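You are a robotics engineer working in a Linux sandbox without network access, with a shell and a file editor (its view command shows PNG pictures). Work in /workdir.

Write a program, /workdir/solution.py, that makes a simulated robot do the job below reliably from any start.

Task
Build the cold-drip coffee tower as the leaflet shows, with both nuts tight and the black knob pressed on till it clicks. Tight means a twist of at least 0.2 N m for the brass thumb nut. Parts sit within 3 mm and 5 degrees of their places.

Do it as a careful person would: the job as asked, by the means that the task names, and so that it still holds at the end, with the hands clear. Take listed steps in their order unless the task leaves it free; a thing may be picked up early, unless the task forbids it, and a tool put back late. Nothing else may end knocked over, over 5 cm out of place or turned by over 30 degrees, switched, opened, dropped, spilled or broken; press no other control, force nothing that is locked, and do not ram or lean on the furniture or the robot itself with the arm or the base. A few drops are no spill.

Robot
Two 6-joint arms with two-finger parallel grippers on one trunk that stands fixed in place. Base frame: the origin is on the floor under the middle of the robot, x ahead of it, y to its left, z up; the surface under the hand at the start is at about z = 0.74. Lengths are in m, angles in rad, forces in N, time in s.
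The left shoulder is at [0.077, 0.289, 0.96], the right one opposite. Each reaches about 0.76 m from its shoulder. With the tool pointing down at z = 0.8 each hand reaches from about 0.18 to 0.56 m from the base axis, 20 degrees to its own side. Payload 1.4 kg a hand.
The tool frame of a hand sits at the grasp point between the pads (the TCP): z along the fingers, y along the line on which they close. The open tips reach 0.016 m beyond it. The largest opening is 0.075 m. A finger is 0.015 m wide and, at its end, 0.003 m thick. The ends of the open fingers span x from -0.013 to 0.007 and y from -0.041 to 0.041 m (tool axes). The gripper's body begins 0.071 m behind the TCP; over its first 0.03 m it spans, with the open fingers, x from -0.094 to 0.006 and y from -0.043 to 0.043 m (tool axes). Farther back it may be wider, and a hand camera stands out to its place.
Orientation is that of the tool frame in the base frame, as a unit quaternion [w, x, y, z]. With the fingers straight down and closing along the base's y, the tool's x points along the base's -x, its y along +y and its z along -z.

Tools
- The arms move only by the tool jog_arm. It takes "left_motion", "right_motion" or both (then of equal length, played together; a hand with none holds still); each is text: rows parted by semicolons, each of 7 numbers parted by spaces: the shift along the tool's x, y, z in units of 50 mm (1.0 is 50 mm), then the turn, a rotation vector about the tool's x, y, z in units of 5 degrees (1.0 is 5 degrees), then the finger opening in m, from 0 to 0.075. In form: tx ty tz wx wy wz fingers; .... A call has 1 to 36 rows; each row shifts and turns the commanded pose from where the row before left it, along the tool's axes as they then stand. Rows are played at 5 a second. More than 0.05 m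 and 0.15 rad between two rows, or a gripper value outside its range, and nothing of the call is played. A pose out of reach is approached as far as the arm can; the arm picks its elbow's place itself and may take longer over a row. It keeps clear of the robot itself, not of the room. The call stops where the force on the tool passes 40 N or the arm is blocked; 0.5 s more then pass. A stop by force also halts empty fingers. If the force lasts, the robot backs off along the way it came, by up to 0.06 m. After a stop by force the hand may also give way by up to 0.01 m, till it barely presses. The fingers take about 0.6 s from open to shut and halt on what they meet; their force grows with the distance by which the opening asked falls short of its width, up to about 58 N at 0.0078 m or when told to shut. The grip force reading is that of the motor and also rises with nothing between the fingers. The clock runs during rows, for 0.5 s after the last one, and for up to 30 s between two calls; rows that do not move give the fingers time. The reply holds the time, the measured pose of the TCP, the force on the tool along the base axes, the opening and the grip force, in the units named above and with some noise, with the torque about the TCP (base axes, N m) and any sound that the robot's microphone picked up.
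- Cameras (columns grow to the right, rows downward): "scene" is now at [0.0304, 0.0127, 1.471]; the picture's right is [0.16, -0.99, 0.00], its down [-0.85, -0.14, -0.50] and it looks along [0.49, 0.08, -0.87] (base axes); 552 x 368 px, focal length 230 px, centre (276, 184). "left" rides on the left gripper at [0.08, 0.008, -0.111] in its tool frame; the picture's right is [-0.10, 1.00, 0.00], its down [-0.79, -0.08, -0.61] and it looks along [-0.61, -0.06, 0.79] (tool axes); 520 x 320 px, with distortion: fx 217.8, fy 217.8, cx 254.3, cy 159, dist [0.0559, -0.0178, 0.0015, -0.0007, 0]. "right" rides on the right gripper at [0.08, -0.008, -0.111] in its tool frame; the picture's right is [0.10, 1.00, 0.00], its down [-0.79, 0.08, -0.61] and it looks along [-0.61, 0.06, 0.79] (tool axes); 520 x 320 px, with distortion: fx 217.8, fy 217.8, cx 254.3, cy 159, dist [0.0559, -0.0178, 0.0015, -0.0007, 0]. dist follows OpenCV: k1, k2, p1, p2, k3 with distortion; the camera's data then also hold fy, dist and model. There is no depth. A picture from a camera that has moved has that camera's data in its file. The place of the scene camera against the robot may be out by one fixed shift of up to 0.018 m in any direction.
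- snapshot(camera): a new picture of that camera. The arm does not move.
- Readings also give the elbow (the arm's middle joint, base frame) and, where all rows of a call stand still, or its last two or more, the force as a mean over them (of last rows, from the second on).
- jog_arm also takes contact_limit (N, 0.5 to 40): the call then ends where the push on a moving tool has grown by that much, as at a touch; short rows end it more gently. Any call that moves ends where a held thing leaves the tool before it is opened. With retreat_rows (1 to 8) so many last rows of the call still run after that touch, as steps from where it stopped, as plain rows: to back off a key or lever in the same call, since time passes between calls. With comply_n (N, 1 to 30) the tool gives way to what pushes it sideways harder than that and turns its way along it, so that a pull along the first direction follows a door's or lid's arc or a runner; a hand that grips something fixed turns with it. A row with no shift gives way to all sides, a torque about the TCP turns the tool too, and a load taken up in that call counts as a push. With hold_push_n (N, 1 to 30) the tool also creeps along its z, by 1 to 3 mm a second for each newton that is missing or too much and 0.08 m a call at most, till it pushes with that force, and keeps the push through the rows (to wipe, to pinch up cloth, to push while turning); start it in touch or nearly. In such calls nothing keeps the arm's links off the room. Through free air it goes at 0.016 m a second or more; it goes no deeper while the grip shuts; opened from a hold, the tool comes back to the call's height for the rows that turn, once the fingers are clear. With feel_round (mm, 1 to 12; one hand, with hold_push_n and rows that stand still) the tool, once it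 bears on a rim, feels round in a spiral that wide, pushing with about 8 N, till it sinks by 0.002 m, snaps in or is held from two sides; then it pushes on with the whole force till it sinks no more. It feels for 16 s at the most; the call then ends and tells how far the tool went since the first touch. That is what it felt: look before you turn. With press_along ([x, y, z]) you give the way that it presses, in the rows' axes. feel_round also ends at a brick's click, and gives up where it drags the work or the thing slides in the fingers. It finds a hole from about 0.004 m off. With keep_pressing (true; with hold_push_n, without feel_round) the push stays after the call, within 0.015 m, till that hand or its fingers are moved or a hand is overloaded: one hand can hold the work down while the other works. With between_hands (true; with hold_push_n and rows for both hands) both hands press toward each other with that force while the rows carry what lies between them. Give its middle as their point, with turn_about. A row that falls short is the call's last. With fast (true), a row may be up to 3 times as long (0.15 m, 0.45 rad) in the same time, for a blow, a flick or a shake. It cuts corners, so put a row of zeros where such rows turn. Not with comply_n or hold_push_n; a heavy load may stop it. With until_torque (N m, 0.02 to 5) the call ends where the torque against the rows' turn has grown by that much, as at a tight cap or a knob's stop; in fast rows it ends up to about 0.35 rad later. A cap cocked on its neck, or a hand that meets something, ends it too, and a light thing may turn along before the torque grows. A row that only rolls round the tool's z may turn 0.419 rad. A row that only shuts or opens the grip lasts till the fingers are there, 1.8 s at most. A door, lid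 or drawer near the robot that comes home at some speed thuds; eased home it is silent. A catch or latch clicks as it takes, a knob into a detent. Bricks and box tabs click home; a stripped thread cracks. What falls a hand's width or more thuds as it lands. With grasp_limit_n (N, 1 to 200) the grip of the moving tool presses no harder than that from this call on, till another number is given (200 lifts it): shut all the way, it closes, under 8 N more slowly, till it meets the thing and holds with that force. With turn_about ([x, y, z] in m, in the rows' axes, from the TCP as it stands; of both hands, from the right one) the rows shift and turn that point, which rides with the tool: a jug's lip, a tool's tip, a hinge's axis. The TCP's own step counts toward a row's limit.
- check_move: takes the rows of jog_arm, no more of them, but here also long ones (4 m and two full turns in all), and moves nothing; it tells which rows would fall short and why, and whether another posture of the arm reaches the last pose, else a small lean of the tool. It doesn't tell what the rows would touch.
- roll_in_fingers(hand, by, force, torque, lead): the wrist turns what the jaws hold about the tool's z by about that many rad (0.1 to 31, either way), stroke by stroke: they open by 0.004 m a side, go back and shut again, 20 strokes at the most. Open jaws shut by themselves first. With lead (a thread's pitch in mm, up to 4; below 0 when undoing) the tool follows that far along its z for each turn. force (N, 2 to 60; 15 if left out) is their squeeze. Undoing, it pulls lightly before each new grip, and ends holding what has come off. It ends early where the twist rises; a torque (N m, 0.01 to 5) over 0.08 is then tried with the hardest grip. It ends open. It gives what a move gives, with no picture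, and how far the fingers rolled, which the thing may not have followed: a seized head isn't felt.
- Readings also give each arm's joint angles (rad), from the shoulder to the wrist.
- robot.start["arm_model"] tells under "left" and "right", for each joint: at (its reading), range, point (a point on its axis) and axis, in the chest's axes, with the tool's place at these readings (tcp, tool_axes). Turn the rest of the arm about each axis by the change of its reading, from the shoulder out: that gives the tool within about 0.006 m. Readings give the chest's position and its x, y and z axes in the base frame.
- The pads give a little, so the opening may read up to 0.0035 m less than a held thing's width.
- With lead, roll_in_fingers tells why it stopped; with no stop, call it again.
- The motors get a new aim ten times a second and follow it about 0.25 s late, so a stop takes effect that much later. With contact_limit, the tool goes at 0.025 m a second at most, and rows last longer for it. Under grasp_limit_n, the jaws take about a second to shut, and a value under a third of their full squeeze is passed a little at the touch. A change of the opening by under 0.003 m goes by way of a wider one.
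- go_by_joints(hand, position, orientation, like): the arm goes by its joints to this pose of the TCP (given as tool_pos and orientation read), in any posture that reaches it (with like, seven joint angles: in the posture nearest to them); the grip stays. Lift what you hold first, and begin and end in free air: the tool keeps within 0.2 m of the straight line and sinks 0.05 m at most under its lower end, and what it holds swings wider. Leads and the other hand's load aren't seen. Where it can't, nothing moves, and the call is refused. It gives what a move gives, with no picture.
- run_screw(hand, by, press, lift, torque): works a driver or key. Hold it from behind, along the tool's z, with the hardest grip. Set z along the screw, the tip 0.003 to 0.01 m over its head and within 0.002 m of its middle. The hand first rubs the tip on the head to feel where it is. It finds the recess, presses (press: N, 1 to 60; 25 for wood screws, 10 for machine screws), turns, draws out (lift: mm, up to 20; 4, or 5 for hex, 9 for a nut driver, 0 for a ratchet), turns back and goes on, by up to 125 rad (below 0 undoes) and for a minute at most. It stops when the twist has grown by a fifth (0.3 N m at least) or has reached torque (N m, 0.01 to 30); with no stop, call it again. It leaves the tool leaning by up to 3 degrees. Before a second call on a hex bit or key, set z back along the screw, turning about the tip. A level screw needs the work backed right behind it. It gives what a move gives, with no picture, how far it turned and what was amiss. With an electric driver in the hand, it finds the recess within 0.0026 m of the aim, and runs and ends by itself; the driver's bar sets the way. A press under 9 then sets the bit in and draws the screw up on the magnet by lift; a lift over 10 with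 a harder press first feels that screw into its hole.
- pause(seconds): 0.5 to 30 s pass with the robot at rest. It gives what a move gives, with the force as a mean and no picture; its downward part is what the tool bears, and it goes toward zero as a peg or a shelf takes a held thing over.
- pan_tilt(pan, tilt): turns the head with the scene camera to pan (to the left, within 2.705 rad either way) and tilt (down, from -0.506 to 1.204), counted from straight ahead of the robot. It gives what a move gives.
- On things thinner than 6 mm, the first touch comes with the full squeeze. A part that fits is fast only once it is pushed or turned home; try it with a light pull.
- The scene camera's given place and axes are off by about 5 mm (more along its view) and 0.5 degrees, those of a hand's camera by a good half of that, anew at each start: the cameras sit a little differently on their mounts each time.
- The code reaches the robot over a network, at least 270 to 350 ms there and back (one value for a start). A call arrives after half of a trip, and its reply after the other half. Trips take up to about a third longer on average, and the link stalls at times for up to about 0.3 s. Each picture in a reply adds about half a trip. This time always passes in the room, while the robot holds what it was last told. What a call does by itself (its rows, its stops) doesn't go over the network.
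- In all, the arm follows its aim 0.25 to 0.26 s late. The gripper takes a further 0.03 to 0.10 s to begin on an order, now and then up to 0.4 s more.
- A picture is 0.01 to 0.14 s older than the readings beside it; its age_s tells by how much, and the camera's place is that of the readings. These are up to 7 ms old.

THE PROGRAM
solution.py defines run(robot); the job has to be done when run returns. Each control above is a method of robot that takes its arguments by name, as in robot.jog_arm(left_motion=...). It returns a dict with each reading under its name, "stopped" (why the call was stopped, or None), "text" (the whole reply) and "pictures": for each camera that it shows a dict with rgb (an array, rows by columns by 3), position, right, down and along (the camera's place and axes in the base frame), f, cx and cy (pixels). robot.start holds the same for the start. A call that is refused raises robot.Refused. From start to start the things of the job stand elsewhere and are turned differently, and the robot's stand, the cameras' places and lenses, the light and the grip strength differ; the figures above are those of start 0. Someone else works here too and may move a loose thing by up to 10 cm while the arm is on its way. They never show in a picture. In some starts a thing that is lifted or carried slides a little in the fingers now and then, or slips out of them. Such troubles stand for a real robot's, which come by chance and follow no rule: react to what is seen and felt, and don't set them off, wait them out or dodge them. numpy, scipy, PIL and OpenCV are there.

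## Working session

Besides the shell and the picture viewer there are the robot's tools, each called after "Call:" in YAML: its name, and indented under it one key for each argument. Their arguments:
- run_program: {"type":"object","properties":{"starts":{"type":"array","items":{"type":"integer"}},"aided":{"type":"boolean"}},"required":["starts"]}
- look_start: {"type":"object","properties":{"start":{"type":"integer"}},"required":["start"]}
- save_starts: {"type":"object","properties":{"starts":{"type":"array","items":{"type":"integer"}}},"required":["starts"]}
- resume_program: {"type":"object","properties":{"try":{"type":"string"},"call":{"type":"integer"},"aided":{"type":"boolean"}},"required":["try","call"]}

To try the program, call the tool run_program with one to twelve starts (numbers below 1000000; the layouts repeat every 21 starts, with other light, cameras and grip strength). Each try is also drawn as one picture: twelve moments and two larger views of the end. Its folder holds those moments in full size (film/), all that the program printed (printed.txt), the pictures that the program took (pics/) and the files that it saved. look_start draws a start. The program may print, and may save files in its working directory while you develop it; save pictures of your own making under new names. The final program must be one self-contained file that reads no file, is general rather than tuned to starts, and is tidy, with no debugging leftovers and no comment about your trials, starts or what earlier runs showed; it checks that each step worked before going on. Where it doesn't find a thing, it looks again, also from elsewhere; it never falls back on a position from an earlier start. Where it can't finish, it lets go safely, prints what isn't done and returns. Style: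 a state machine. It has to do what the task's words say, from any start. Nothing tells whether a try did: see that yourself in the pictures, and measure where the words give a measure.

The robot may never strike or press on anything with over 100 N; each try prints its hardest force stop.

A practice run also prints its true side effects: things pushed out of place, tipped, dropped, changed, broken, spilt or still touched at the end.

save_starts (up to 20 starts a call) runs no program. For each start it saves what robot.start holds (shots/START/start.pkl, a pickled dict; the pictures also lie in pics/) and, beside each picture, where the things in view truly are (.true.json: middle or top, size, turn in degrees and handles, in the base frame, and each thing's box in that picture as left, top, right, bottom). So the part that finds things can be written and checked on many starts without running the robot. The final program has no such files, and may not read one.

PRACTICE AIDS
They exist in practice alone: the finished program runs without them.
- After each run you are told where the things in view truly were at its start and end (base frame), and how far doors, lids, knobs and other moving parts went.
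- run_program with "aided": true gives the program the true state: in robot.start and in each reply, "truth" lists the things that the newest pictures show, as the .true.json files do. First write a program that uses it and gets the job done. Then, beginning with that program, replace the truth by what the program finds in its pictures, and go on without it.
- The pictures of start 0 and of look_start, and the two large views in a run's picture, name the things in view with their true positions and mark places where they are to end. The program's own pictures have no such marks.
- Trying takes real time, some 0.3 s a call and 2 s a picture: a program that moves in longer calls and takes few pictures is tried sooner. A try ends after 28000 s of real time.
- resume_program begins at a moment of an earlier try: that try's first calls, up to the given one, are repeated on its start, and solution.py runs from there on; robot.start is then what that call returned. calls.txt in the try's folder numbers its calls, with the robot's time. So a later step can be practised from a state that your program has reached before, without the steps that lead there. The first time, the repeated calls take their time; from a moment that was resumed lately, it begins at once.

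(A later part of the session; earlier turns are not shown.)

```bash
cd /workdir; cat src/a_math.py src/b_shapes.py src/c_parts.py
```

```text
"""Builds the cold-drip coffee tower.

One Kalman filter holds the arms' calibration and the pose of every part; it is fed by fitting the parts'
outlines to the pictures. A planner picks hand and grasp for each part, and a state machine takes the parts
through grasp, carry, seat and check in the leaflet's order. Lengths are in m, except in the shape tables (mm).
"""
import os

os.environ.setdefault("OPENBLAS_NUM_THREADS", "1")

import cv2
import numpy as np
from scipy.sparse.csgraph import dijkstra
from scipy.spatial import ConvexHull
from scipy.spatial.transform import Rotation

cv2.setNumThreads(1)

MM = 1e-3
DEG = np.pi / 180
TABLE_Z = 0.74
UP = np.array([0.0, 0.0, 1.0])
SIDE = {"left": 1, "right": -1}
OTHER = {"left": "right", "right": "left"}


def note(*words):
    pass


class Trouble(Exception):
    """A step did not work as meant."""


# ---------------------------------------------------------------- frames

def norm(v):
    return np.linalg.norm(v, axis=-1)


def unit(v):
    return v / np.maximum(norm(v), 1e-12)[..., None]


def rot(vector):
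    return Rotation.from_rotvec(vector).as_matrix()


def rotvec(R):
    return Rotation.from_matrix(R).as_rotvec()


def turn(axis, angle):
    """Rotation matrices about a coordinate axis (0, 1, 2) for one angle or many."""
    c, s = np.cos(angle), np.sin(angle)
    i, j = (axis + 1) % 3, (axis + 2) % 3
    R = np.zeros(np.shape(angle) + (3, 3))
    R[..., axis, axis] = 1
    R[..., i, i] = R[..., j, j] = c
    R[..., j, i], R[..., i, j] = s, -s
    return R


def wrap(angle, period=2 * np.pi):
    return (angle + period / 2) % period - period / 2


class Pose:
    """A rigid frame, or a stack of them."""

    def __init__(self, p=(0, 0, 0), R=np.eye(3)):
        self.p, self.R = np.array(p, float), np.array(R, float)
        if self.p.shape[:-1] != self.R.shape[:-2]:
            self.p, self.R = self.p + 0 * self.R[..., 0], self.R + 0 * self.p[..., None]

    def __matmul__(self, other):
        return Pose(self.p + (self.R @ other.p[..., None])[..., 0], self.R @ other.R)

    def __getitem__(self, i):
        return Pose(self.p[i], self.R[i])

    def inverse(self):
        Rt = np.swapaxes(self.R, -1, -2)
        return Pose(-(Rt @ self.p[..., None])[..., 0], Rt)

    def outward(self, X):
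        return X @ np.swapaxes(self.R, -1, -2) + self.p[..., None, :]

    def inward(self, X):
        return (X - self.p) @ self.R

    def shifted(self, by):
        return Pose(self.p + by, self.R)

    @property
    def yaw(self):
        return np.arctan2(self.R[..., 1, 0], self.R[..., 0, 0])

    @property
    def tilt(self):
        return np.arccos(np.clip(self.R[..., 2, 2], -1, 1))


def stack(poses):
    return Pose([pose.p for pose in poses], [pose.R for pose in poses])


def blend(a, b, shares):
    """Poses on the straight way from a to b."""
    shares = np.asarray(shares)[:, None]
    return Pose(a.p + shares * (b.p - a.p), rot(shares * rotvec(b.R @ a.R.T)) @ a.R)


def join(stacks):
    return Pose(np.concatenate([poses.p for poses in stacks]), np.concatenate([poses.R for poses in stacks]))


def way(a, b):
    """Distance between poses, with a turn counted as the way of a point 0.2 m out."""
    cosine = ((a.R * b.R).sum((-1, -2)) - 1) / 2
    return np.hypot(norm(a.p - b.p), 0.2 * np.arccos(np.clip(cosine, -1, 1)))


def standing(x, y, yaw=0.0):
    return Pose((x, y, TABLE_Z), turn(2, yaw))


def lying(pose):
    return pose.tilt > 0.6


def aim(yaw, pitch):
    """Tool axes with a level closing line and the fingers leaning by pitch from straight down toward yaw."""
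    return turn(2, yaw) @ turn(1, -np.asarray(pitch)) @ np.diag([-1.0, 1.0, -1.0])


# ---------------------------------------------------------------- kinematics

Q_LOW = np.array([-2.583, -1.536, 0.035, -1.536, 0.035, -2.059])
Q_HIGH = np.array([3.019, 2.059, 3.054, 1.536, 3.107, 2.059])
FLANGE = np.array([[0.0, 0, 1], [0, 1, 0], [-1, 0, 0]])
UPPER_ARM, FOREARM, FOREARM_BEND, WRIST = 0.264, np.hypot(0.245, 0.06), np.arctan2(0.06, 0.245), 0.074
TCP_AHEAD, TCP_ASIDE = 0.1663, 0.044


def shoulder(hand):
    return np.array([0.06, 0.3 * SIDE[hand], 0.96])


def chain(hand, q):
    """The tool's pose, and a point on each joint's axis with its direction."""
    q, s = np.asarray(q), SIDE[hand]
    R1 = turn(2, -s * q[..., 0])
    R2 = R1 @ turn(1, q[..., 1])
    R3 = R2 @ turn(1, q[..., 2] - np.pi / 2)
    R4 = R3 @ turn(1, q[..., 3])
    R5 = R4 @ turn(2, s * (q[..., 4] - np.pi / 2))
    R6 = R5 @ turn(0, -s * q[..., 5])
    steps = [0 * R1[..., 0] + shoulder(hand), 0.02 * R1[..., 0], UPPER_ARM * R2[..., 2],
             R3 @ [0.245, 0, 0.06], WRIST * R4[..., 0], 0 * R1[..., 0]]
    points = np.cumsum(np.stack(steps, -2), -2)
    axes = np.stack([-s * R1[..., 2], R1[..., 1], R1[..., 1], R1[..., 1], s * R4[..., 2], -s * R5[..., 0]], -2)
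    return Pose(points[..., 5, :] + R6 @ [TCP_AHEAD, 0, -TCP_ASIDE], R6 @ FLANGE), points, axes


def forward(hand, q):
    return chain(hand, q)[0]


def inverse(hand, tool):
    """Joint angles with the elbow up; NaN where the pose is out of reach."""
    s = SIDE[hand]
    w = tool.p - TCP_AHEAD * tool.R[..., 2] - TCP_ASIDE * tool.R[..., 0] - shoulder(hand)
    yaw = np.arctan2(w[..., 1], w[..., 0])
    M = turn(2, -yaw) @ tool.R @ FLANGE.T
    swing, dip = np.arcsin(np.clip(M[..., 1, 0], -1, 1)), np.arctan2(-M[..., 2, 0], M[..., 0, 0])
    roll = np.arctan2(-M[..., 1, 2], M[..., 1, 1])
    r, z = np.hypot(w[..., 0], w[..., 1]) - 0.02 - WRIST * np.cos(dip), w[..., 2] + WRIST * np.sin(dip)
    span = np.hypot(r, z)
    cosine = (UPPER_ARM ** 2 + span ** 2 - FOREARM ** 2) / (2 * UPPER_ARM * span)
    lean = np.arctan2(r, z) - np.arccos(np.where(abs(cosine) <= 1, cosine, np.nan))
    fore = np.arctan2(UPPER_ARM * np.cos(lean) - z, r - UPPER_ARM * np.sin(lean)) + FOREARM_BEND
    return np.stack([-s * yaw, lean, fore - lean + np.pi / 2, dip - fore, np.pi / 2 + s * swing, -s * roll], -1)


def joint_room(q):
    """How far the joints are from their stops, and the elbow from stretched; negative when out of reach."""
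    room = np.minimum(q - Q_LOW, Q_HIGH - q).min(-1)
    room = np.minimum(room, q[..., 2] - FOREARM_BEND - 0.25)
    return np.where(np.isnan(room), -1.0, room)


def jacobian(hand, q, point):
    """Shift of a point that rides with the tool, and the tool's turn, for each joint."""
    _, points, axes = chain(hand, q)
    return np.vstack([np.cross(axes, point - points).T, axes.T])


def gravity_torque(hand, q):
    tool, points, axes = chain(hand, q)
    centres = np.concatenate([(points[..., 1:4, :] + points[..., 2:5, :]) / 2, points[..., 4:5, :],
                              tool.outward(np.array([[-0.04, 0, -0.1]]))], -2)
    weights = 9.81 * np.array([1.3, 1.0, 0.45, 0.4, 0.7]) * (np.arange(1, 6) >= np.arange(6)[:, None])
    moments = np.cross(weights @ centres - weights.sum(1)[:, None] * points, -UP)
    return (moments * axes).sum(-1)


# ---------------------------------------------------------------- shapes
# A piece tells its outline from a viewpoint (edges), what it covers (hides) and how far points are from it.

NO_EDGES = (np.zeros((0, 3)),) * 3


def line_samples(a, b, step):
    count = int(np.clip(norm(b - a) / step, 1, 40))
    return a + (np.arange(count)[:, None] + 0.5) / count * (b - a)


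class Turned:
    """A solid of revolution from rows (r, z, mark), anticlockwise in the r-z plane.

    Mark 1 is a crease that shows, 0 shows in outline only, -1 is not used for fitting.
    """

    def __init__(self, rows, at=(0, 0), solid=True):
        rows = np.array(rows, float)
        self.at, self.v, self.mark, self.solid = np.array([*at, 0.0]) * MM, rows[:, :2] * MM, rows[:, 2], solid
        run = np.diff(self.v, axis=0)
        self.normal = unit(np.c_[run[:, 1], -run[:, 0]])
        self.low, self.high, self.radius = self.v[:, 1].min(), self.v[:, 1].max(), self.v[:, 0].max()
        self.centre = self.at + UP * (self.low + self.high) / 2
        self.bound = np.hypot(self.radius, (self.high - self.low) / 2)
        self.field = None

    def edges(self, eye, step):
        """Points on the outline with their tangents and outward normals."""
        e = eye - self.at
        rings = np.nonzero((self.mark >= 0) & (self.v[:, 0] > 0))[0]
        counts = np.clip(2 * np.pi * self.v[rings, 0] / step, 8, 72).astype(int)
        j = np.repeat(rings, counts)
        angle = np.concatenate([np.arange(n) * 2 * np.pi / n for n in counts]) + j
        u = np.c_[np.cos(angle), np.sin(angle), 0 * angle]
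        r, z = self.v[j].T
        sight = np.c_[u @ e - r, e[2] - z]
        before, after = self.normal[np.maximum(j - 1, 0)], self.normal[np.minimum(j, len(self.normal) - 1)]
        first, second = (sight * before).sum(1) > 0, (sight * after).sum(1) > 0
        keep = np.where(self.mark[j] > 0, first | second, first ^ second)
        mean = unit(before + after)
        out = [((u * r[:, None] + UP * z[:, None])[keep], np.cross(UP, u)[keep],
                (u * mean[:, :1] + UP * mean[:, 1:])[keep])]
        for k in np.nonzero((self.normal[:, 0] > 0.2) & (self.mark[:-1] >= 0) & (self.mark[1:] >= 0))[0]:
            (r0, z0), (r1, z1), (nr, nz) = self.v[k], self.v[k + 1], self.normal[k]
            cosine = (r0 - nz * (e[2] - z0) / nr) / max(np.hypot(e[0], e[1]), 1e-6)
            for sign in (1, -1) if abs(cosine) < 1 else ():
                angle = np.arctan2(e[1], e[0]) + sign * np.arccos(cosine)
                u = np.array([np.cos(angle), np.sin(angle), 0])
                a, b = u * r0 + UP * z0, u * r1 + UP * z1
                X = line_samples(a, b, step)
                out.append((X, 0 * X + unit(b - a), 0 * X + u * nr + UP * nz))
        X, tangent, normal = (np.concatenate(column) for column in zip(*out))
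        return X + self.at, tangent, normal

    def hides(self, X, eye):
        P, D = (X - self.at)[:, None, :], (eye - X)[:, None, :]
        r0, z0 = self.v[:-1].T
        dr, dz = np.diff(self.v, axis=0).T
        rise = np.where(abs(D[..., 2]) < 1e-7, 1e-7, D[..., 2])
        t0, t1 = (z0 - P[..., 2]) / rise, np.where(abs(dz) < 1e-6, 1e-6, dz) / rise
        ax, ay, bx, by = P[..., 0] + t0 * D[..., 0], P[..., 1] + t0 * D[..., 1], t1 * D[..., 0], t1 * D[..., 1]
        a, b, c = bx * bx + by * by - dr * dr, ax * bx + ay * by - r0 * dr, ax * ax + ay * ay - r0 * r0
        square = b * b - a * c
        root, a = np.sqrt(np.maximum(square, 0)), np.where(abs(a) < 1e-18, 1e-18, a)
        hit = np.zeros(square.shape, bool)
        for s in ((root - b) / a, (-root - b) / a):
            t = t0 + s * t1
            hit |= (square > 0) & (s >= 0) & (s <= 1) & (t > 0) & (t < 1)
        return hit.any(1)

    def distance(self, X):
        cell, rim = 0.5 * MM, 0.004
        if self.field is None:
            outline = np.vstack([self.v, self.v[:1]]) if self.v[0, 0] > 0 else np.vstack([self.v, self.v[::-1] * [-1, 1]])
            outline = outline.astype(np.float32) / cell
            self.field = cell * np.array([[-cv2.pointPolygonTest(outline, (r, z), True)
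                                           for z in np.arange(self.low - rim, self.high + rim + cell, cell) / cell]
                                          for r in np.arange(0, self.radius + rim + cell, cell) / cell])
        r, z = np.hypot(X[..., 0] - self.at[0], X[..., 1] - self.at[1]), X[..., 2]
        rc, zc = np.minimum(r, self.radius + rim), np.clip(z, self.low - rim, self.high + rim)
        near = self.field[(rc / cell + 0.5).astype(int), ((zc - self.low + rim) / cell + 0.5).astype(int)]
        return np.maximum(near, np.where((r > rc) | (z != zc), np.hypot(
            np.maximum(r - self.radius, 0), np.maximum(np.maximum(z - self.high, self.low - z), 0)), -1))

    def skin(self, step):
        out = []
        for a, b in zip(self.v[:-1], self.v[1:]):
            for r, z in [a, *line_samples(a, b, step)]:
                angle = np.linspace(0, 2 * np.pi, int(2 * np.pi * r / step) + 3, endpoint=False)
                out.append(np.c_[r * np.cos(angle), r * np.sin(angle), 0 * angle + z])
        return np.vstack(out) + self.at


class Block:
    """The convex hull of some corners; lines lists the pairs of corners whose edge is fitted."""

    solid = True

    def __init__(self, corners, lines=(), holes=()):
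        self.v, self.lines, self.holes = np.array(corners, float) * MM, lines, np.array(holes, float) * MM
        self.hull = ConvexHull(self.v)
        self.planes = self.hull.equations[np.unique(self.hull.equations.round(6), axis=0, return_index=True)[1]]
        self.centre, self.half = (self.v.min(0) + self.v.max(0)) / 2, np.ptp(self.v, axis=0) / 2
        self.bound = norm(self.v - self.centre).max()
        self.touching = abs(self.v @ self.planes[:, :3].T + self.planes[:, 3]) < 1e-6

    def edges(self, eye, step):
        out = [NO_EDGES]
        facing = self.planes @ [*eye, 1] > 0
        for i, j in self.lines:
            faces = self.touching[i] & self.touching[j]
            if (facing & faces).any():
                X = line_samples(self.v[i], self.v[j], step)
                out.append((X, 0 * X + unit(self.v[j] - self.v[i]), 0 * X + unit(self.planes[faces, :3].sum(0))))
        return tuple(np.concatenate(column) for column in zip(*out))

    def hides(self, X, eye):
        a, b = X @ self.planes[:, :3].T + self.planes[:, 3], self.planes @ [*eye, 1]
        t = a / np.where(abs(a - b) < 1e-12, 1e-12, a - b)
        enter, leave = np.where((a > 0) & (b <= 0), t, 0).max(1), np.where((a <= 0) & (b > 0), t, 1).min(1)
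        return ~((a > 0) & (b > 0)).any(1) & (enter < leave)

    def distance(self, X):
        gap = (X @ self.planes[:, :3].T + self.planes[:, 3]).max(-1)
        gap = np.where(gap > 0, np.maximum(gap, norm(np.maximum(abs(X - self.centre) - self.half, 0))), gap)
        for x, r in self.holes:
            gap = np.maximum(gap, r - np.hypot(X[..., 0] - x, X[..., 1]))
        return gap

    def skin(self, step):
        """Points on the surface, closest together along the edges."""
        out = [self.v]
        for i, j in zip(*np.nonzero(np.triu(self.touching.astype(int) @ self.touching.T >= 2, 1))):
            out.append(line_samples(self.v[i], self.v[j], step / 2))
        for a, b, c in self.v[self.hull.simplices]:
            n = int(max(norm(b - a), norm(c - a), norm(c - b)) / step) + 1
            s, t = np.nonzero(np.add.outer(np.arange(n), np.arange(n)) < n)
            out.append(a + np.outer(s + 0.3, b - a) / n + np.outer(t + 0.3, c - a) / n)
        X = np.vstack(out)
        edge_count = len(X) - sum(len(face) for face in out[-len(self.hull.simplices):])
        thinned = np.unique(np.round(X[edge_count:] / step), axis=0, return_index=True)[1]
        return np.vstack([X[:edge_count], X[edge_count:][thinned]])


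class Wires:
    """Straight edges that are fitted and cover nothing."""

    solid = False

    def __init__(self, ends):
        self.v = np.array(ends, float).reshape(-1, 2, 3) * MM

    def edges(self, eye, step):
        runs = [(line_samples(a, b, step), unit(b - a)) for a, b in self.v]
        X = np.vstack([run for run, _ in runs])
        return X, np.vstack([0 * run + along for run, along in runs]), 0 * X


class Limb:
    """A capsule between two points, in m."""

    solid = True

    def __init__(self, a, b, radius):
        self.a, self.run, self.radius = a, b - a, radius
        self.centre, self.bound = (a + b) / 2, norm(b - a) / 2 + radius

    def edges(self, eye, step):
        return NO_EDGES

    def hides(self, X, eye):
        ray = (eye - X)[:, None, :]
        beads = line_samples(self.a, self.a + self.run, self.radius / 2)[None] - X[:, None, :]
        t = np.clip((beads * ray).sum(2) / (ray * ray).sum(2), 0, 1)
        return (norm(beads - t[..., None] * ray) < self.radius).any(1)

    def distance(self, X):
        t = np.clip((X - self.a) @ self.run / (self.run @ self.run), 0, 1)
        return norm(X - self.a - t[..., None] * self.run) - self.radius

    def beads(self):
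        return np.vstack([self.a, line_samples(self.a, self.a + self.run, self.radius / 2), self.a + self.run])


def slab(length, width, low, high, at=(0, 0), fitted="top foot corners", holes=()):
    corners = [(at[0] + x * length / 2, at[1] + y * width / 2, z)
               for z in (low, high) for x, y in ((-1, -1), (1, -1), (1, 1), (-1, 1))]
    lines = {"foot": [(i, (i + 1) % 4) for i in range(4)], "top": [(i + 4, (i + 1) % 4 + 4) for i in range(4)],
             "corners": [(i, i + 4) for i in range(4)]}
    return Block(corners, [line for name in fitted.split() for line in lines[name]], holes)


def bore(radius, low, high, at=(0, 0)):
    return Turned([(radius + 1, high, -1), (radius, high, 1), (radius, low, -1)], at, solid=False)


# ---------------------------------------------------------------- the parts and the robot's own body

ROD_X, ROD_TOP, BASE_TOP = 60, 234, 18
PEGS = [(-24, -24), (24, -24), (-24, 24), (24, 24)]
SOCKET, SOCKET_TOP, RACK_TOP = (60.7, 0), 38, 8
IN_SOCKET = Pose(np.array([*SOCKET, SOCKET_TOP]) * MM)

SHAPES = {
    "base": [slab(158.5, 92.5, 7, 17.7, fitted="top"), slab(160, 92.5, 7, 16, fitted="foot"),
             slab(163, 95, 1.5, 5, fitted="foot"), Turned([(34.5, 18, 1), (34.5, 23, 1), (31, 23, 1), (31, 18, 1)]),
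             *[Turned([(0, 18, -1), (4, 18, 0), (4, 231, 0), (2.5, ROD_TOP, 0), (0, ROD_TOP, -1)], (x, 0))
               for x in (-ROD_X, ROD_X)]],
    "cork": [Turned([(0, 0, -1), (29.8, 0, 0), (29.8, 9.2, 1), (0, 10, -1)])],
    "carafe": [Turned([(0, 0, -1), (29, 1, 1), (29, 57.5, 1), (26.5, 57.5, 0), (26.5, 4, -1), (0, 4, -1)])],
    "funnel": [Turned([(8, 0, -1), (24, 0, -1), (24, 6, -1), (28.7, 6, 1), (29, 14.5, 1), (25, 15, -1), (7.7, 3.3, 1),
                       (8, 0, -1)])],
    "pillar": [Turned([(4.6, 0, -1), (8.8, 0, 1), (8.8, 89.5, 1), (4.6, 89.8, 1), (4.6, 0, -1)])],
    "shelf": [slab(152, 58.4, 0, 9.8, holes=[(0, 19.2), (-ROD_X, 4.5), (ROD_X, 4.5)]), bore(19.2, 0, 9.8),
              bore(4.5, 0, 9.8, (-ROD_X, 0)), bore(4.5, 0, 9.8, (ROD_X, 0))],
    "collar": [Turned([(16, 0, -1), (18.5, 0, -1), (18.5, 7.8, -1), (24.8, 7.8, 1), (24.8, 15.7, 1), (16.6, 16, 1),
                       (16, 0, -1)])],
    "amber": [Turned([(0, 0, -1), (12, 0, 1), (12, 16, -1), (26, 17.5, 1), (26, 65.5, 1), (23.7, 65.5, 0),
                      (23.7, 20, -1), (0, 20, -1)])],
    "filter": [Turned([(0, 0, -1), (21.4, 0, 0), (21.4, 5, 1), (3, 5, -1), (3, 31, -1), (5.8, 31, 0), (6, 42.5, 1),
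                       (0, 43, -1)])],
    "dish": [Turned([(8, 0, -1), (21, 0, -1), (21, 5.3, -1), (25.7, 5.3, 1), (26, 13.5, 1), (22, 14, -1), (8.7, 2.7, 1),
                     (8, 0, -1)])],
    "flask": [Turned([(0, 0, -1), (12, 0, 1), (12, 16, -1), (29, 17, 1), (29, 77.5, 1), (26.8, 77.5, 0),
                      (26.8, 20, -1), (0, 20, -1)])],
    "lid": [Turned([(6, 0, -1), (24, 0, -1), (24, 5.2, -1), (29, 5.2, 0), (29, 11.8, 1), (6.2, 12.1, 1), (6, 0, -1)])],
    "nut": [Turned([(4, 0, -1), (8.2, 0, 1), (8.2, 3.3, -1), (12.8, 3.3, 1), (12.9, 12.3, 1), (3.9, 12.5, 1), (4, 0, -1)])],
    "knob": [Turned([(0, 0, -1), (8.4, 0, 1), (9.5, 6.3, 0), (11.7, 13.2, 0), (11.6, 22.8, 0), (8.6, 26.8, 0),
                     (4, 27.8, 0), (0, 28, -1)])],
    "needle": [Turned([(0, -25, -1), (2.5, -25, -1), (2.5, 0, -1), (7, 0, 0), (7, 4.5, 1), (3, 4.5, 0), (3, 54.5, 0),
                       (5.6, 54.5, 0), (5.6, 66, 1), (3.2, 66, 0), (3.2, 78, 0), (1.8, 80, 0), (0, 80, -1)])],
    "rack": [slab(114.5, 84.5, 1, 7.5, (16.2, 0)),
             Turned([(0, RACK_TOP, -1), (8.5, RACK_TOP, 0), (8.5, SOCKET_TOP, 0), (0, SOCKET_TOP, -1)], SOCKET)],
    "leaflet": [Block([(x, y, z) for x in (-210.5, 210.5) for y, z in ((3, 0), (0, 4), (148, 260), (152, 0))],
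                      [(1, 5), (1, 2), (5, 6), (2, 6)])],
}


def finger_section(z, far, near, thickness):
    return [(x, y, z) for x in (far, near) for y in (0, thickness)]


def mirrored(corners, side):
    return np.array(corners, float) * [1, side, 1]


FINGER_SECTIONS = [finger_section(16, -4, 7.5, 3), finger_section(0, -18, 8, 4.5), finger_section(-16, -28, 8.3, 7.5),
                   finger_section(-40, -48, 8.4, 18.5), finger_section(-51, -86, 8.5, 24.5),
                   finger_section(-67, -88, 8.5, 25.5)]
SLIDERS = {"slider": [(x, y, z) for x in (-2, 10) for y in (-35, 23) for z in (-66, -76)],
           "plain": [(x, y, z) for x in (-98, -86) for y in (-35, 23) for z in (-66, -76)]}
FINGER_WIRES = {
    "plain": [(-39.2, 0, -32.7), (-18.2, 0, -1.4), (-13.2, 0, 4.6), (-6.7, 0, 12.1), (8.5, 21.7, -53.3),
              (8.4, 7.3, -18.8), (8.1, 5.0, -9.6), (8.0, 2.5, 5.5), (7.1, 22.0, -64.7), (-4.4, 19.1, -66.7)],
    "slider": [(-33.7, 0, -27.6), (-17.8, 0, 0.4), (-14.0, 0, 4.9), (-7.5, 0, 12.4), (8.3, 22.5, -53.9),
               (8.4, 7.7, -19.0), (8.1, 5.5, -9.8), (8.0, 2.8, 5.2), (6.6, 23.0, -55.5), (6.0, 23.5, -67.4),
               (9.7, -28.9, -66.4), (9.9, -12.9, -66.6), (8.3, -34.7, -75.3), (5.1, -35.0, -71.1)],
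}
PALM = Block([(x, y, z) for x in (-94, 7) for y in (-43, 43) for z in (-71, -101)])
MOTOR = Limb(np.array([-0.044, 0, -0.11]), np.array([-0.044, 0, -0.18]), 0.033)
PLATE = Block([(x, y, z) for x in (-110, 155) for y in (-425, 425) for z in (780, 850)])
TRUNK = [PLATE, Limb(np.array([-0.01, 0, 0.85]), np.array([-0.01, 0, 1.4]), 0.04),
         *[Limb(shoulder(hand) - 0.1 * UP, shoulder(hand), 0.055) for hand in SIDE]]


def finger_pieces(side, kind):
    blocks = [a + b for a, b in zip(FINGER_SECTIONS, FINGER_SECTIONS[1:])] + [SLIDERS[kind]]
    return [Block(mirrored(corners, side)) for corners in blocks] + [Wires(mirrored(FINGER_WIRES[kind], side))]


def hand_pieces(hand):
    lens = np.array([0.08, 0.008 * SIDE[hand], -0.111])
    back = lens + [0.007, 0, -0.009]
    return [PALM, MOTOR, Limb(back - [0, 0.001, 0], back + [0, 0.001, 0], 0.021),
            Limb(back, np.array([0, 0, -0.12]), 0.01)]


def arm_limbs(hand, q):
    """Capsules (a, b, radius) around the upper arm, the forearm and the wrist with its motors."""
    _, points, axes = chain(hand, q)
    base, elbow, wrist, neck = (points[..., i, :] for i in (1, 2, 3, 4))
    across, outward = axes[..., 3, :], SIDE[hand] * axes[..., 4, :]
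    knee = elbow + 0.05 * np.cross(unit(wrist - elbow), across)
    motor = neck + 0.062 * outward
    return [(base, elbow, 0.055), (elbow, knee, 0.055), (knee, wrist + 0.1 * (knee - wrist), 0.046),
            (wrist - 0.02 * across, wrist + 0.02 * across, 0.036), (wrist, neck, 0.036),
            (motor, motor + 0.3 * (wrist - neck), 0.042), (wrist, motor, 0.036)]
```

```bash
cd /workdir; cat src/d_view.py src/e_world.py
```

```text
# ---------------------------------------------------------------- pictures

EDGE_BINS = 8


def hidden(X, eye, occluders):
    """Which points lie behind the occluders, a list of (owner, piece, pose)."""
    out = np.zeros(len(X), bool)
    sight, far = unit(X - eye), norm(X - eye)
    for _, piece, pose in occluders:
        centre = pose.p + pose.R @ piece.centre - eye
        ahead = sight @ centre
        near = ~out & (centre @ centre - ahead ** 2 < piece.bound ** 2) & (abs(ahead - far / 2) < far / 2 + piece.bound)
        if near.any():
            out[near] = piece.hides(pose.inward(X[near]), pose.inward(eye))
    return out


class View:
    """One picture with its lens, its gradients, and the camera's pose as best known."""

    def __init__(self, camera, picture):
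        self.camera, self.rgb = camera, picture["rgb"]
        self.focal, self.centre = picture["f"], np.array([picture["cx"], picture["cy"]]) - 0.5
        self.dist = np.array(picture.get("dist", np.zeros(5)))
        axes = np.array([picture["right"], picture["down"], picture["along"]]).T
        self.given = self.pose = Pose(picture["position"], Rotation.from_matrix(axes).as_matrix())
        self.height, self.width = self.rgb.shape[:2]
        image = self.rgb.astype(np.float32) @ np.float32([[0.4, 0.6, 0.3], [0.6, -0.6, 0.3], [0.2, 0, -0.6]])
        image = cv2.GaussianBlur(image, (0, 0), 0.6)
        self.gx, self.gy = cv2.Scharr(image, -1, 1, 0, scale=1 / 32), cv2.Scharr(image, -1, 0, 1, scale=1 / 32)
        self.faint = 1.2 + 2 * np.percentile(norm(self.gx[::3, ::3]), 35)
        self.maps = {}
        self.occluders, self.posture = [], None

    def project(self, X):
        Y = self.pose.inward(X)
        depth = np.maximum(Y[..., 2], 1e-3)
        x, y = Y[..., 0] / depth, Y[..., 1] / depth
        r2 = np.minimum(x * x + y * y, 3)
        k1, k2, p1, p2, _ = self.dist
        s = 1 + k1 * r2 + k2 * r2 * r2
        return np.stack([x * s + 2 * p1 * x * y + p2 * (r2 + 2 * x * x),
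                         y * s + 2 * p2 * x * y + p1 * (r2 + 2 * y * y)], -1) * self.focal + self.centre

    def pixel_jacobian(self, X):
        Y = self.pose.inward(X)
        J = np.zeros((len(X), 2, 3))
        J[:, 0, 0] = J[:, 1, 1] = self.focal / Y[:, 2]
        J[:, :, 2] = -self.focal * Y[:, :2] / Y[:, 2:] ** 2
        return J @ self.pose.R.T

    def shows(self, X, rim=3):
        uv = self.project(X)
        return ((uv > rim) & (uv < [self.width - 1 - rim, self.height - 1 - rim])).all(-1) & (
            self.pose.inward(X)[..., 2] > 0.025)

    def normals(self, X, tangent):
        along = unit(self.project(X + tangent * 1e-4) - self.project(X))
        return np.stack([-along[..., 1], along[..., 0]], -1)

    def pixels(self, uv):
        """Row and column of the nearest pixel inside the picture."""
        return (np.clip(uv[..., 1] + 0.5, 0, self.height - 1).astype(np.intp),
                np.clip(uv[..., 0] + 0.5, 0, self.width - 1).astype(np.intp))

    def nearest_edge(self, uv, normal, reach):
        """Offset along each normal to the likeliest edge within about reach pixels, and how clear that edge is."""
        steps = np.arange(-int(5 * reach) - 3, int(5 * reach) + 4) * 0.5
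        line = uv[:, None] + steps[:, None] * normal[:, None]
        aside = np.c_[-normal[:, 1], normal[:, 0]][:, None]
        spots = np.vstack([line - aside, line, line + aside]).astype(np.float32)
        gx, gy = (cv2.remap(g, spots, None, cv2.INTER_CUBIC, borderMode=cv2.BORDER_REPLICATE)
                  .reshape(3, len(uv), -1, 3).mean(0) for g in (self.gx, self.gy))
        nx, ny = normal[:, 0, None, None], normal[:, 1, None, None]
        across, along = norm(gx * nx + gy * ny), norm(gy * nx - gx * ny)
        middle = across[:, 2:-2]
        peak = (middle >= across[:, 1:-3]) & (middle > across[:, 3:-1]) & (along[:, 2:-2] < 0.5 * middle + 0.5)
        clear = middle ** 2 / (middle ** 2 + self.faint ** 2)
        score = peak * clear * middle ** 0.3 * np.exp(-0.5 * (steps[2:-2] / reach) ** 2)
        i, j = np.arange(len(uv)), score.argmax(1)
        a, b, c = across[i, j + 1], across[i, j + 2], across[i, j + 3]
        found = score[i, j] > 0
        offset = steps[j + 2] + 0.25 * (a - c) / np.minimum(a - 2 * b + c, -1e-6)
        return np.where(found, offset, 0), np.where(found, clear[i, j], 0)

    def edge_map(self, blur):
        """For each edge direction, about 1 on an edge and below 0 amid clutter."""
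        if not self.maps:
            xx, yy, xy = (np.einsum("ijk,ijk->ij", a, b) for a, b in ((self.gx, self.gx), (self.gy, self.gy),
                                                                      (self.gx, self.gy)))
            power = np.sqrt((xx - yy) ** 2 + 4 * xy ** 2)
            angle, size = np.arctan2(2 * xy, xx - yy) / 2, np.sqrt(power)
            dx, dy = (np.int16(16 * size * f(angle)) for f in (np.cos, np.sin))
            rows, columns = np.nonzero(cv2.Canny(dx, dy, 8 * self.faint, 8 * self.faint, L2gradient=True))
            clear = power[rows, columns] / (power[rows, columns] + 2 * self.faint ** 2)
            off = wrap(angle[rows, columns] - np.arange(EDGE_BINS)[:, None] * np.pi / EDGE_BINS, np.pi)
            self.maps[0] = np.zeros((EDGE_BINS, self.height, self.width), np.float32)
            self.maps[0][:, rows, columns] = clear * np.exp(-0.5 * (off / 0.3) ** 2)
        if blur not in self.maps:
            near = [np.minimum(cv2.GaussianBlur(layer, (0, 0), blur) * 2.5 * blur, 1) for layer in self.maps[0]]
            self.maps[blur] = np.array([layer - cv2.blur(layer, (int(6 * blur) + 9,) * 2) for layer in near])
        return self.maps[blur]

    def edge_support(self, uv, normal, blur):
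        bins = np.round(np.arctan2(normal[..., 1], normal[..., 0]) / np.pi * EDGE_BINS).astype(int) % EDGE_BINS
        return self.edge_map(blur)[(bins, *self.pixels(uv))]

    def hidden(self, X, skip=()):
        return hidden(X, self.pose.p, [entry for entry in self.occluders if entry[0] not in skip])

    def outline(self, pieces, pose, spacing=3.0):
        """The pieces' outline in their own frame, with points about spacing pixels apart."""
        eye = pose.inward(self.pose.p)
        step = spacing * max(norm(eye), 0.08) / self.focal
        return tuple(np.concatenate(column) for column in zip(*(piece.edges(eye, step) for piece in pieces)))


# ---------------------------------------------------------------- the estimate of robot and parts

ORIGIN = np.array([0.4, 0.1, 0.85])
Q_MIDDLE = np.array([0.3, 0.2, 1.9, 0.7, 1.57, 0.0])
LOCAL_ERROR = 1.0e-3
ARM_SPREAD = np.concatenate([
    [0.035] * 6,                                # zero of each joint
    [0.005] * 6,                                # sag for each N m of load
    [0.006] * 6,                                # scale of each joint
    [0.002, 0.001, 0.001, 0.001, 0.002, 0.002],  # play
    [LOCAL_ERROR] * 6,                          # what is left, alike in nearby postures
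    [0.004] * 3, [0.008, 0.008, 0.001],         # the arm's foot
    [0.0025] * 3, [0.004] * 3])                 # the camera's mount
ARM_SIZE = len(ARM_SPREAD)
LOCAL, FOOT, MOUNT = slice(24, 30), slice(30, 36), slice(36, 42)
SCENE_SPREAD = [0.012] * 3 + [0.008] * 3
BODY_SLOTS = 24


def spread(flat, height, tilt, yaw):
    return np.array([flat, flat, height, tilt, tilt, yaw])


def twist_map(R, point):
    """Turns a shift and a turn about point, both along the axes R, into a twist about ORIGIN."""
    return np.block([[R, np.cross(point - ORIGIN, R.T).T], [np.zeros((3, 3)), R]])


class Body:
    """A part with its pose in the frame of its parent: the room (None), another body or a hand."""

    def __init__(self, kind, pieces, slot=None, parent=None, pose=Pose()):
        self.kind, self.pieces, self.slot, self.parent, self.pose = kind, pieces, slot, parent, pose
        self.known, self.built, self.decoys = slot is None, False, []
        self.round = kind not in ("base", "shelf", "rack", "leaflet")

    @property
    def has_heading(self):
        return not self.round or lying(self.pose)


class Joints:
    """One arm's newest readings."""

    def __init__(self, hand):
        self.q, self.play, self.opening, self.mount = None, np.zeros(6), 0.075, None
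        self.fingers = [Body("finger", finger_pieces(side, "slider" if side == SIDE[hand] else "plain"), parent=hand)
                        for side in (1, -1)]
        self.palm = Body("palm", hand_pieces(hand), parent=hand)

    def set_opening(self, opening):
        self.opening = opening
        for side, finger in zip((1, -1), self.fingers):
            finger.pose = Pose((0, side * opening / 2, 0))


class Sighting:
    """The visible outline of one body in one view."""

    def __init__(self, world, view, body):
        self.body, self.view = body, view
        pose = world.pose(body)
        X, tangent, normal = view.outline(body.pieces, pose)
        placed = pose.outward(X + 3e-4 * normal)
        keep = view.shows(placed)
        keep[keep] = ~view.hidden(placed[keep], world.seen_through(body, view))
        self.X, self.tangent = X[keep], tangent[keep]
        self.share = keep.mean() if len(keep) else 0
        self.fit = 0.0

    def place(self, world):
        pose = world.pose(self.body)
        X = pose.outward(self.X)
        self.uv, self.normal = self.view.project(X), self.view.normals(X, self.tangent @ pose.R.T)
        J = self.view.pixel_jacobian(X)
        self.motion = np.concatenate([J, np.cross((X - ORIGIN)[:, None], J)], 2)
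        return self

    def relate(self, world):
        """Adds how body and camera move against each other with each entry of the state."""
        self.relative = world.twist(self.body) - world.camera_twist(self.view)
        return self.place(world)

    def measure(self, reach):
        """Information on the twist between body and camera, less what a slightly wrong shape could explain."""
        offset, clear = self.view.nearest_edge(self.uv, self.normal, reach)
        self.fit = float(np.mean(np.minimum(1.5 * clear, 1) * np.exp(-0.5 * (offset / 0.8) ** 2)))
        weight = clear / (1 + (offset / (0.6 * reach)) ** 2) ** 2 / 0.5 ** 2
        rows = np.einsum("ni,nij->nj", self.normal, self.motion)
        outward = np.sign(((self.uv - self.uv.mean(0)) * self.normal).sum(1))
        rows = np.c_[rows, 0.12 * self.normal, 0.2 * outward, 0.12 * MM * rows[:, :3]]
        A, b = rows.T @ (rows * weight[:, None]), rows.T @ (weight * offset)
        gain = A[:6, 6:] @ np.linalg.inv(A[6:, 6:] + np.eye(6))
        return A[:6, :6] - gain @ A[6:, :6], b[:6] - gain @ b[6:]


class World:
    """An iterated Kalman filter over both arms' errors, the cameras' mounts and the poses of the parts."""

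    def __init__(self, start):
        self.rng = np.random.default_rng(0)
        self.offset = {"left": 0, "right": ARM_SIZE, "scene": 2 * ARM_SIZE}
        self.x = np.zeros(2 * ARM_SIZE + 6)
        self.P = np.diag(np.r_[ARM_SPREAD, ARM_SPREAD, SCENE_SPREAD, np.full(6 * BODY_SLOTS, 1e-6)] ** 2)
        self.bodies, self.table = [], None
        self.arms = {hand: Joints(hand) for hand in SIDE}
        self.read(start)
        for hand, arm in self.arms.items():
            arm.mount = forward(hand, arm.q).inverse() @ View(hand, start["pictures"][hand]).given

    # -- readings

    def read(self, reply):
        for hand, arm in self.arms.items():
            q = np.delete(reply[hand + "_joint angles"], 2)
            tool = forward(hand, q)
            J = jacobian(hand, q, tool.p)[:3]
            miss = np.array(reply[hand + "_tool_pos"]) - tool.p
            self.move_joints(hand, q + J.T @ np.linalg.solve(J @ J.T + 0.01 * np.eye(3), miss))
            arm.set_opening(reply[hand + "_opening"])

    def move_joints(self, hand, q):
        arm = self.arms[hand]
        step = 0 * q if arm.q is None else q - arm.q
        arm.q, arm.play = q, np.clip(arm.play + step / 0.003, -1, 1)
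        way = norm(step)
        self.fade(hand, np.exp(-way / 0.4 - min(way, 0.01) * 5))

    def fade(self, hand, keep):
        """Lets the arm's local error forget its past."""
        i = np.arange(ARM_SIZE)[LOCAL] + self.offset[hand]
        self.x[i] *= keep
        self.P[i] *= keep
        self.P[:, i] *= keep
        self.P[i, i] += (1 - keep ** 2) * LOCAL_ERROR ** 2

    # -- poses

    def errors(self, hand):
        return self.x[self.offset[hand]:self.offset[hand] + ARM_SIZE]

    def joint_terms(self, hand, q):
        return np.stack([1 + 0 * q, gravity_torque(hand, q), q - Q_MIDDLE, self.arms[hand].play + 0 * q, 1 + 0 * q], -2)

    def joint_error(self, hand, q):
        return (self.joint_terms(hand, q) * self.errors(hand)[:30].reshape(5, 6)).sum(-2)

    def foot(self, hand):
        shift, R = self.errors(hand)[FOOT][:3], rot(self.errors(hand)[FOOT][3:])
        return Pose(shoulder(hand) + shift - R @ shoulder(hand), R)

    def tool(self, hand, q=None):
        """Where the tool truly is at these readings."""
        q = self.arms[hand].q if q is None else q
        return self.foot(hand) @ forward(hand, q + self.joint_error(hand, q))

    def readings_for(self, hand, tool):
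        """The joint readings at which the tool is truly at this pose."""
        true = inverse(hand, self.foot(hand).inverse() @ tool)
        return true - self.joint_error(hand, true - self.errors(hand)[:6])

    def pose(self, frame):
        if frame is None:
            return Pose()
        return self.tool(frame) if isinstance(frame, str) else self.pose(frame.parent) @ frame.pose

    def twist(self, frame):
        """How the frame moves with each entry of the state."""
        if frame is None:
            return np.zeros((6, len(self.P)))
        if isinstance(frame, str):
            T, q, at = self.twist(None), self.arms[frame].q, self.offset[frame]
            T[:, at:at + 30] = np.hstack([jacobian(frame, q + self.joint_error(frame, q), ORIGIN) * term
                                          for term in self.joint_terms(frame, q)])
            T[:, at + 30:at + 36] = twist_map(np.eye(3), shoulder(frame))
            return T
        T = self.twist(frame.parent)
        if frame.slot is not None:
            T[:, frame.slot:frame.slot + 6] = twist_map(self.pose(frame.parent).R, self.pose(frame).p)
        return T

    def camera_pose(self, camera, given=None):
        if camera == "scene":
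            return Pose(given.p + self.x[-6:-3], rot(self.x[-3:]) @ given.R)
        return self.tool(camera) @ self.mount(camera)

    def mount(self, hand):
        error, nominal = self.errors(hand)[MOUNT], self.arms[hand].mount
        return Pose(nominal.p + error[:3], rot(error[3:]) @ nominal.R)

    def camera_twist(self, view):
        scene = view.camera == "scene"
        T, at = self.twist(None if scene else view.camera), self.offset[view.camera] + (0 if scene else MOUNT.start)
        T[:, at:at + 6] = twist_map(np.eye(3) if scene else self.tool(view.camera).R, view.pose.p)
        return T

    def doubt(self, body, other, point):
        """Standard deviations along the room's axes of a point on one frame against another frame."""
        rows = np.c_[np.eye(3), np.cross(np.eye(3), point - ORIGIN).T] @ (self.twist(body) - self.twist(other))
        return np.sqrt(np.diag(rows @ self.P @ rows.T))

    # -- parts

    def add(self, kind):
        self.bodies.append(Body(kind, SHAPES[kind], len(self.x) + 6 * len(self.bodies)))
        return self.bodies[-1]

    def put(self, body, parent, pose, sigma):
        """Forgets where the body was and starts it anew."""
        body.parent, body.pose, body.known = parent, pose, True
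        i = slice(body.slot, body.slot + 6)
        self.P[i] = self.P[:, i] = 0
        self.P[i, i] = np.diag(np.square(sigma))

    def loosen(self, body, sigma):
        """Allows for the body having moved by about sigma."""
        i = np.arange(body.slot, body.slot + 6)
        self.P[i, i] += np.square(sigma)

    def save(self):
        return self.x.copy(), self.P.copy(), [(body.parent, body.pose, body.known) for body in self.bodies]

    def restore(self, saved):
        self.x, self.P = saved[0].copy(), saved[1].copy()
        for body, state in zip(self.bodies, saved[2]):
            body.parent, body.pose, body.known = state

    def of_kind(self, kind):
        return [body for body in self.bodies if body.kind == kind]

    def present(self):
        return [body for body in self.bodies
                if body.known and (not isinstance(body.parent, Body) or body.parent.known)]

    def family(self, body):
        return [body] + [other for other in self.bodies if other.parent is body and other.known]

    def seen_through(self, body, view):
        """The bodies that do not cover this one."""
        if body.kind == "finger":
            return [*self.arms[view.camera].fingers, self.arms[view.camera].palm]
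        glass = {"filter": "amber", "needle": "flask"}.get(body.kind)
        return [] if body.built else self.of_kind(glass)

    def robot_pieces(self, hand):
        arm = self.arms[hand]
        out = [(hand, Limb(*limb), self.foot(hand)) for limb in arm_limbs(hand, arm.q + self.joint_error(hand, arm.q))]
        return out + self.pieces(arm.fingers + [arm.palm])

    def pieces(self, bodies):
        poses = [self.pose(body) for body in bodies]
        return [(body, piece, pose) for body, pose in zip(bodies, poses) for piece in body.pieces if piece.solid]

    def stage(self, view):
        """Gives the view its camera's pose and all that can cover something in it."""
        view.pose = self.camera_pose(view.camera, view.given)
        view.occluders = [(None, PLATE, Pose())] + self.pieces(self.present())
        for hand in SIDE:
            pieces = self.robot_pieces(hand)
            view.occluders += [entry for entry in pieces if hand != view.camera or not isinstance(entry[1], Limb)]

    def restage(self, view):
        """The same for a view that was taken before the arms last moved."""
        now = self.posture()
        self.set_posture(view.posture)
        self.stage(view)
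        self.set_posture(now)

    def posture(self):
        return {hand: (arm.q, arm.opening) for hand, arm in self.arms.items()}

    def set_posture(self, posture):
        for hand, (q, opening) in posture.items():
            self.arms[hand].q = q
            self.arms[hand].set_opening(opening)

    def view(self, camera, picture):
        """A view of a new picture, whose camera data give the joints more finely than the readings do."""
        view = View(camera, picture)
        if camera in SIDE:
            self.move_joints(camera, inverse(camera, view.given @ self.arms[camera].mount.inverse()))
        view.posture = self.posture()
        return view

    # -- fitting a picture

    def nudge(self, step, view):
        self.x += step[:len(self.x)]
        for body in self.bodies:
            own = step[body.slot:body.slot + 6]
            body.pose = Pose(body.pose.p + own[:3], rot(own[3:]) @ body.pose.R)
        view.pose = self.camera_pose(view.camera, view.given)

    def sightings(self, view, only=None):
        self.stage(view)
        bodies = only or self.present() + self.bare_fingers(view.camera)
        found = [Sighting(self, view, body) for body in bodies if self.in_front(view, body)]
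        return [sighting for sighting in found if len(sighting.X) >= 10]

    def bare_fingers(self, camera):
        """The fingers show where the camera sits on the hand, when they are well open and empty."""
        bare = camera in SIDE and self.arms[camera].opening > 0.06 and all(b.parent != camera for b in self.bodies)
        return self.arms[camera].fingers if bare else []

    def in_front(self, view, body):
        x, y, z = view.pose.inward(self.pose(body).p)
        room = 0.25 if body.kind in ("base", "leaflet") else 0.12
        return z > -room / 2 and abs(x) < 1.3 * z + 1.5 * room and abs(y) < 0.9 * z + 1.5 * room

    def search(self, view, sightings, root):
        """Tries many states along the directions that blur these outlines most.

        root is a square root of the covariance. Returns the best step, and root without those directions.
        """
        for sighting in sightings:
            sighting.relate(self)
        count = sum(len(sighting.X) for sighting in sightings)
        every = count // 350 + 1
        motion = np.vstack([s.motion[::every].reshape(-1, 6) @ (s.relative @ root) for s in sightings])
        _, size, ways = np.linalg.svd(motion, full_matrices=False)
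        size = size / np.sqrt(len(motion) / 2)
        if size[0] < 0.9:
            return np.zeros(len(root)), root
        ways = ways[:min(7, (size > 0.5).sum())]
        size, motion = size[:len(ways)], (motion @ ways.T).astype(np.float32)
        uv, normal = (np.vstack([getattr(s, name)[::every] for s in sightings]) for name in ("uv", "normal"))
        best, width = np.zeros((1, len(ways))), np.ones(len(ways))
        for blur in (4.0, 2.0, 2.0, 1.0, 1.0)[0 if size[0] > 6 else 1 if size[0] > 2 else 3:]:
            tries = best[self.rng.integers(len(best), size=900)] + self.rng.normal(size=(900, len(ways))) * width
            tries = np.vstack([best, tries])
            moved = uv.astype(np.float32) + (tries.astype(np.float32) @ motion.T).reshape(len(tries), -1, 2)
            score = 60 * view.edge_support(moved, normal, blur).mean(1) - 0.5 * (tries ** 2).sum(1)
            best, width = tries[np.argsort(-score)[:12]], np.minimum(0.6 * width, 0.9 * blur / size)
        return root @ ways.T @ best[0], root - root @ ways.T @ ways

    def see(self, view, only=None):
        """Corrects the state by one picture, and tells for each body in sight how well its outline fits."""
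        total, root = np.zeros(len(self.P)), np.linalg.cholesky(self.P + 1e-13 * np.eye(len(self.P)))
        sightings = self.sightings(view, only)
        groups = [[s for s in sightings if s.body.kind == "finger"],
                  [s for s in sightings if s.body.kind != "finger" and s.body.parent not in SIDE]]
        for group in groups + [[s] for s in sorted(sightings, key=lambda s: -len(s.X)) if len(s.X) >= 20]:
            if group:
                step, root = self.search(view, group, root)
                self.nudge(step, view)
                total += step
        if total.any():
            sightings = self.sightings(view, only)
        for reach, least in ((1.6, 0), (1.2, 0), (1.0, 0.3), (1.0, 0.4)):
            A, b = np.zeros_like(self.P), np.zeros(len(self.P))
            for sighting in sightings:
                sighting.relate(self)
                information, pull = sighting.measure(reach)
                if sighting.fit >= least:
                    A += sighting.relative.T @ information @ sighting.relative
                    b += sighting.relative.T @ pull
            posterior = np.linalg.solve(np.eye(len(A)) + self.P @ A, self.P)
            step = posterior @ (b + A @ total) - total
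            self.nudge(step, view)
            total += step
        self.P = (posterior + posterior.T) / 2
        self.stage(view)
        return {sighting.body: sighting for sighting in sightings}
```

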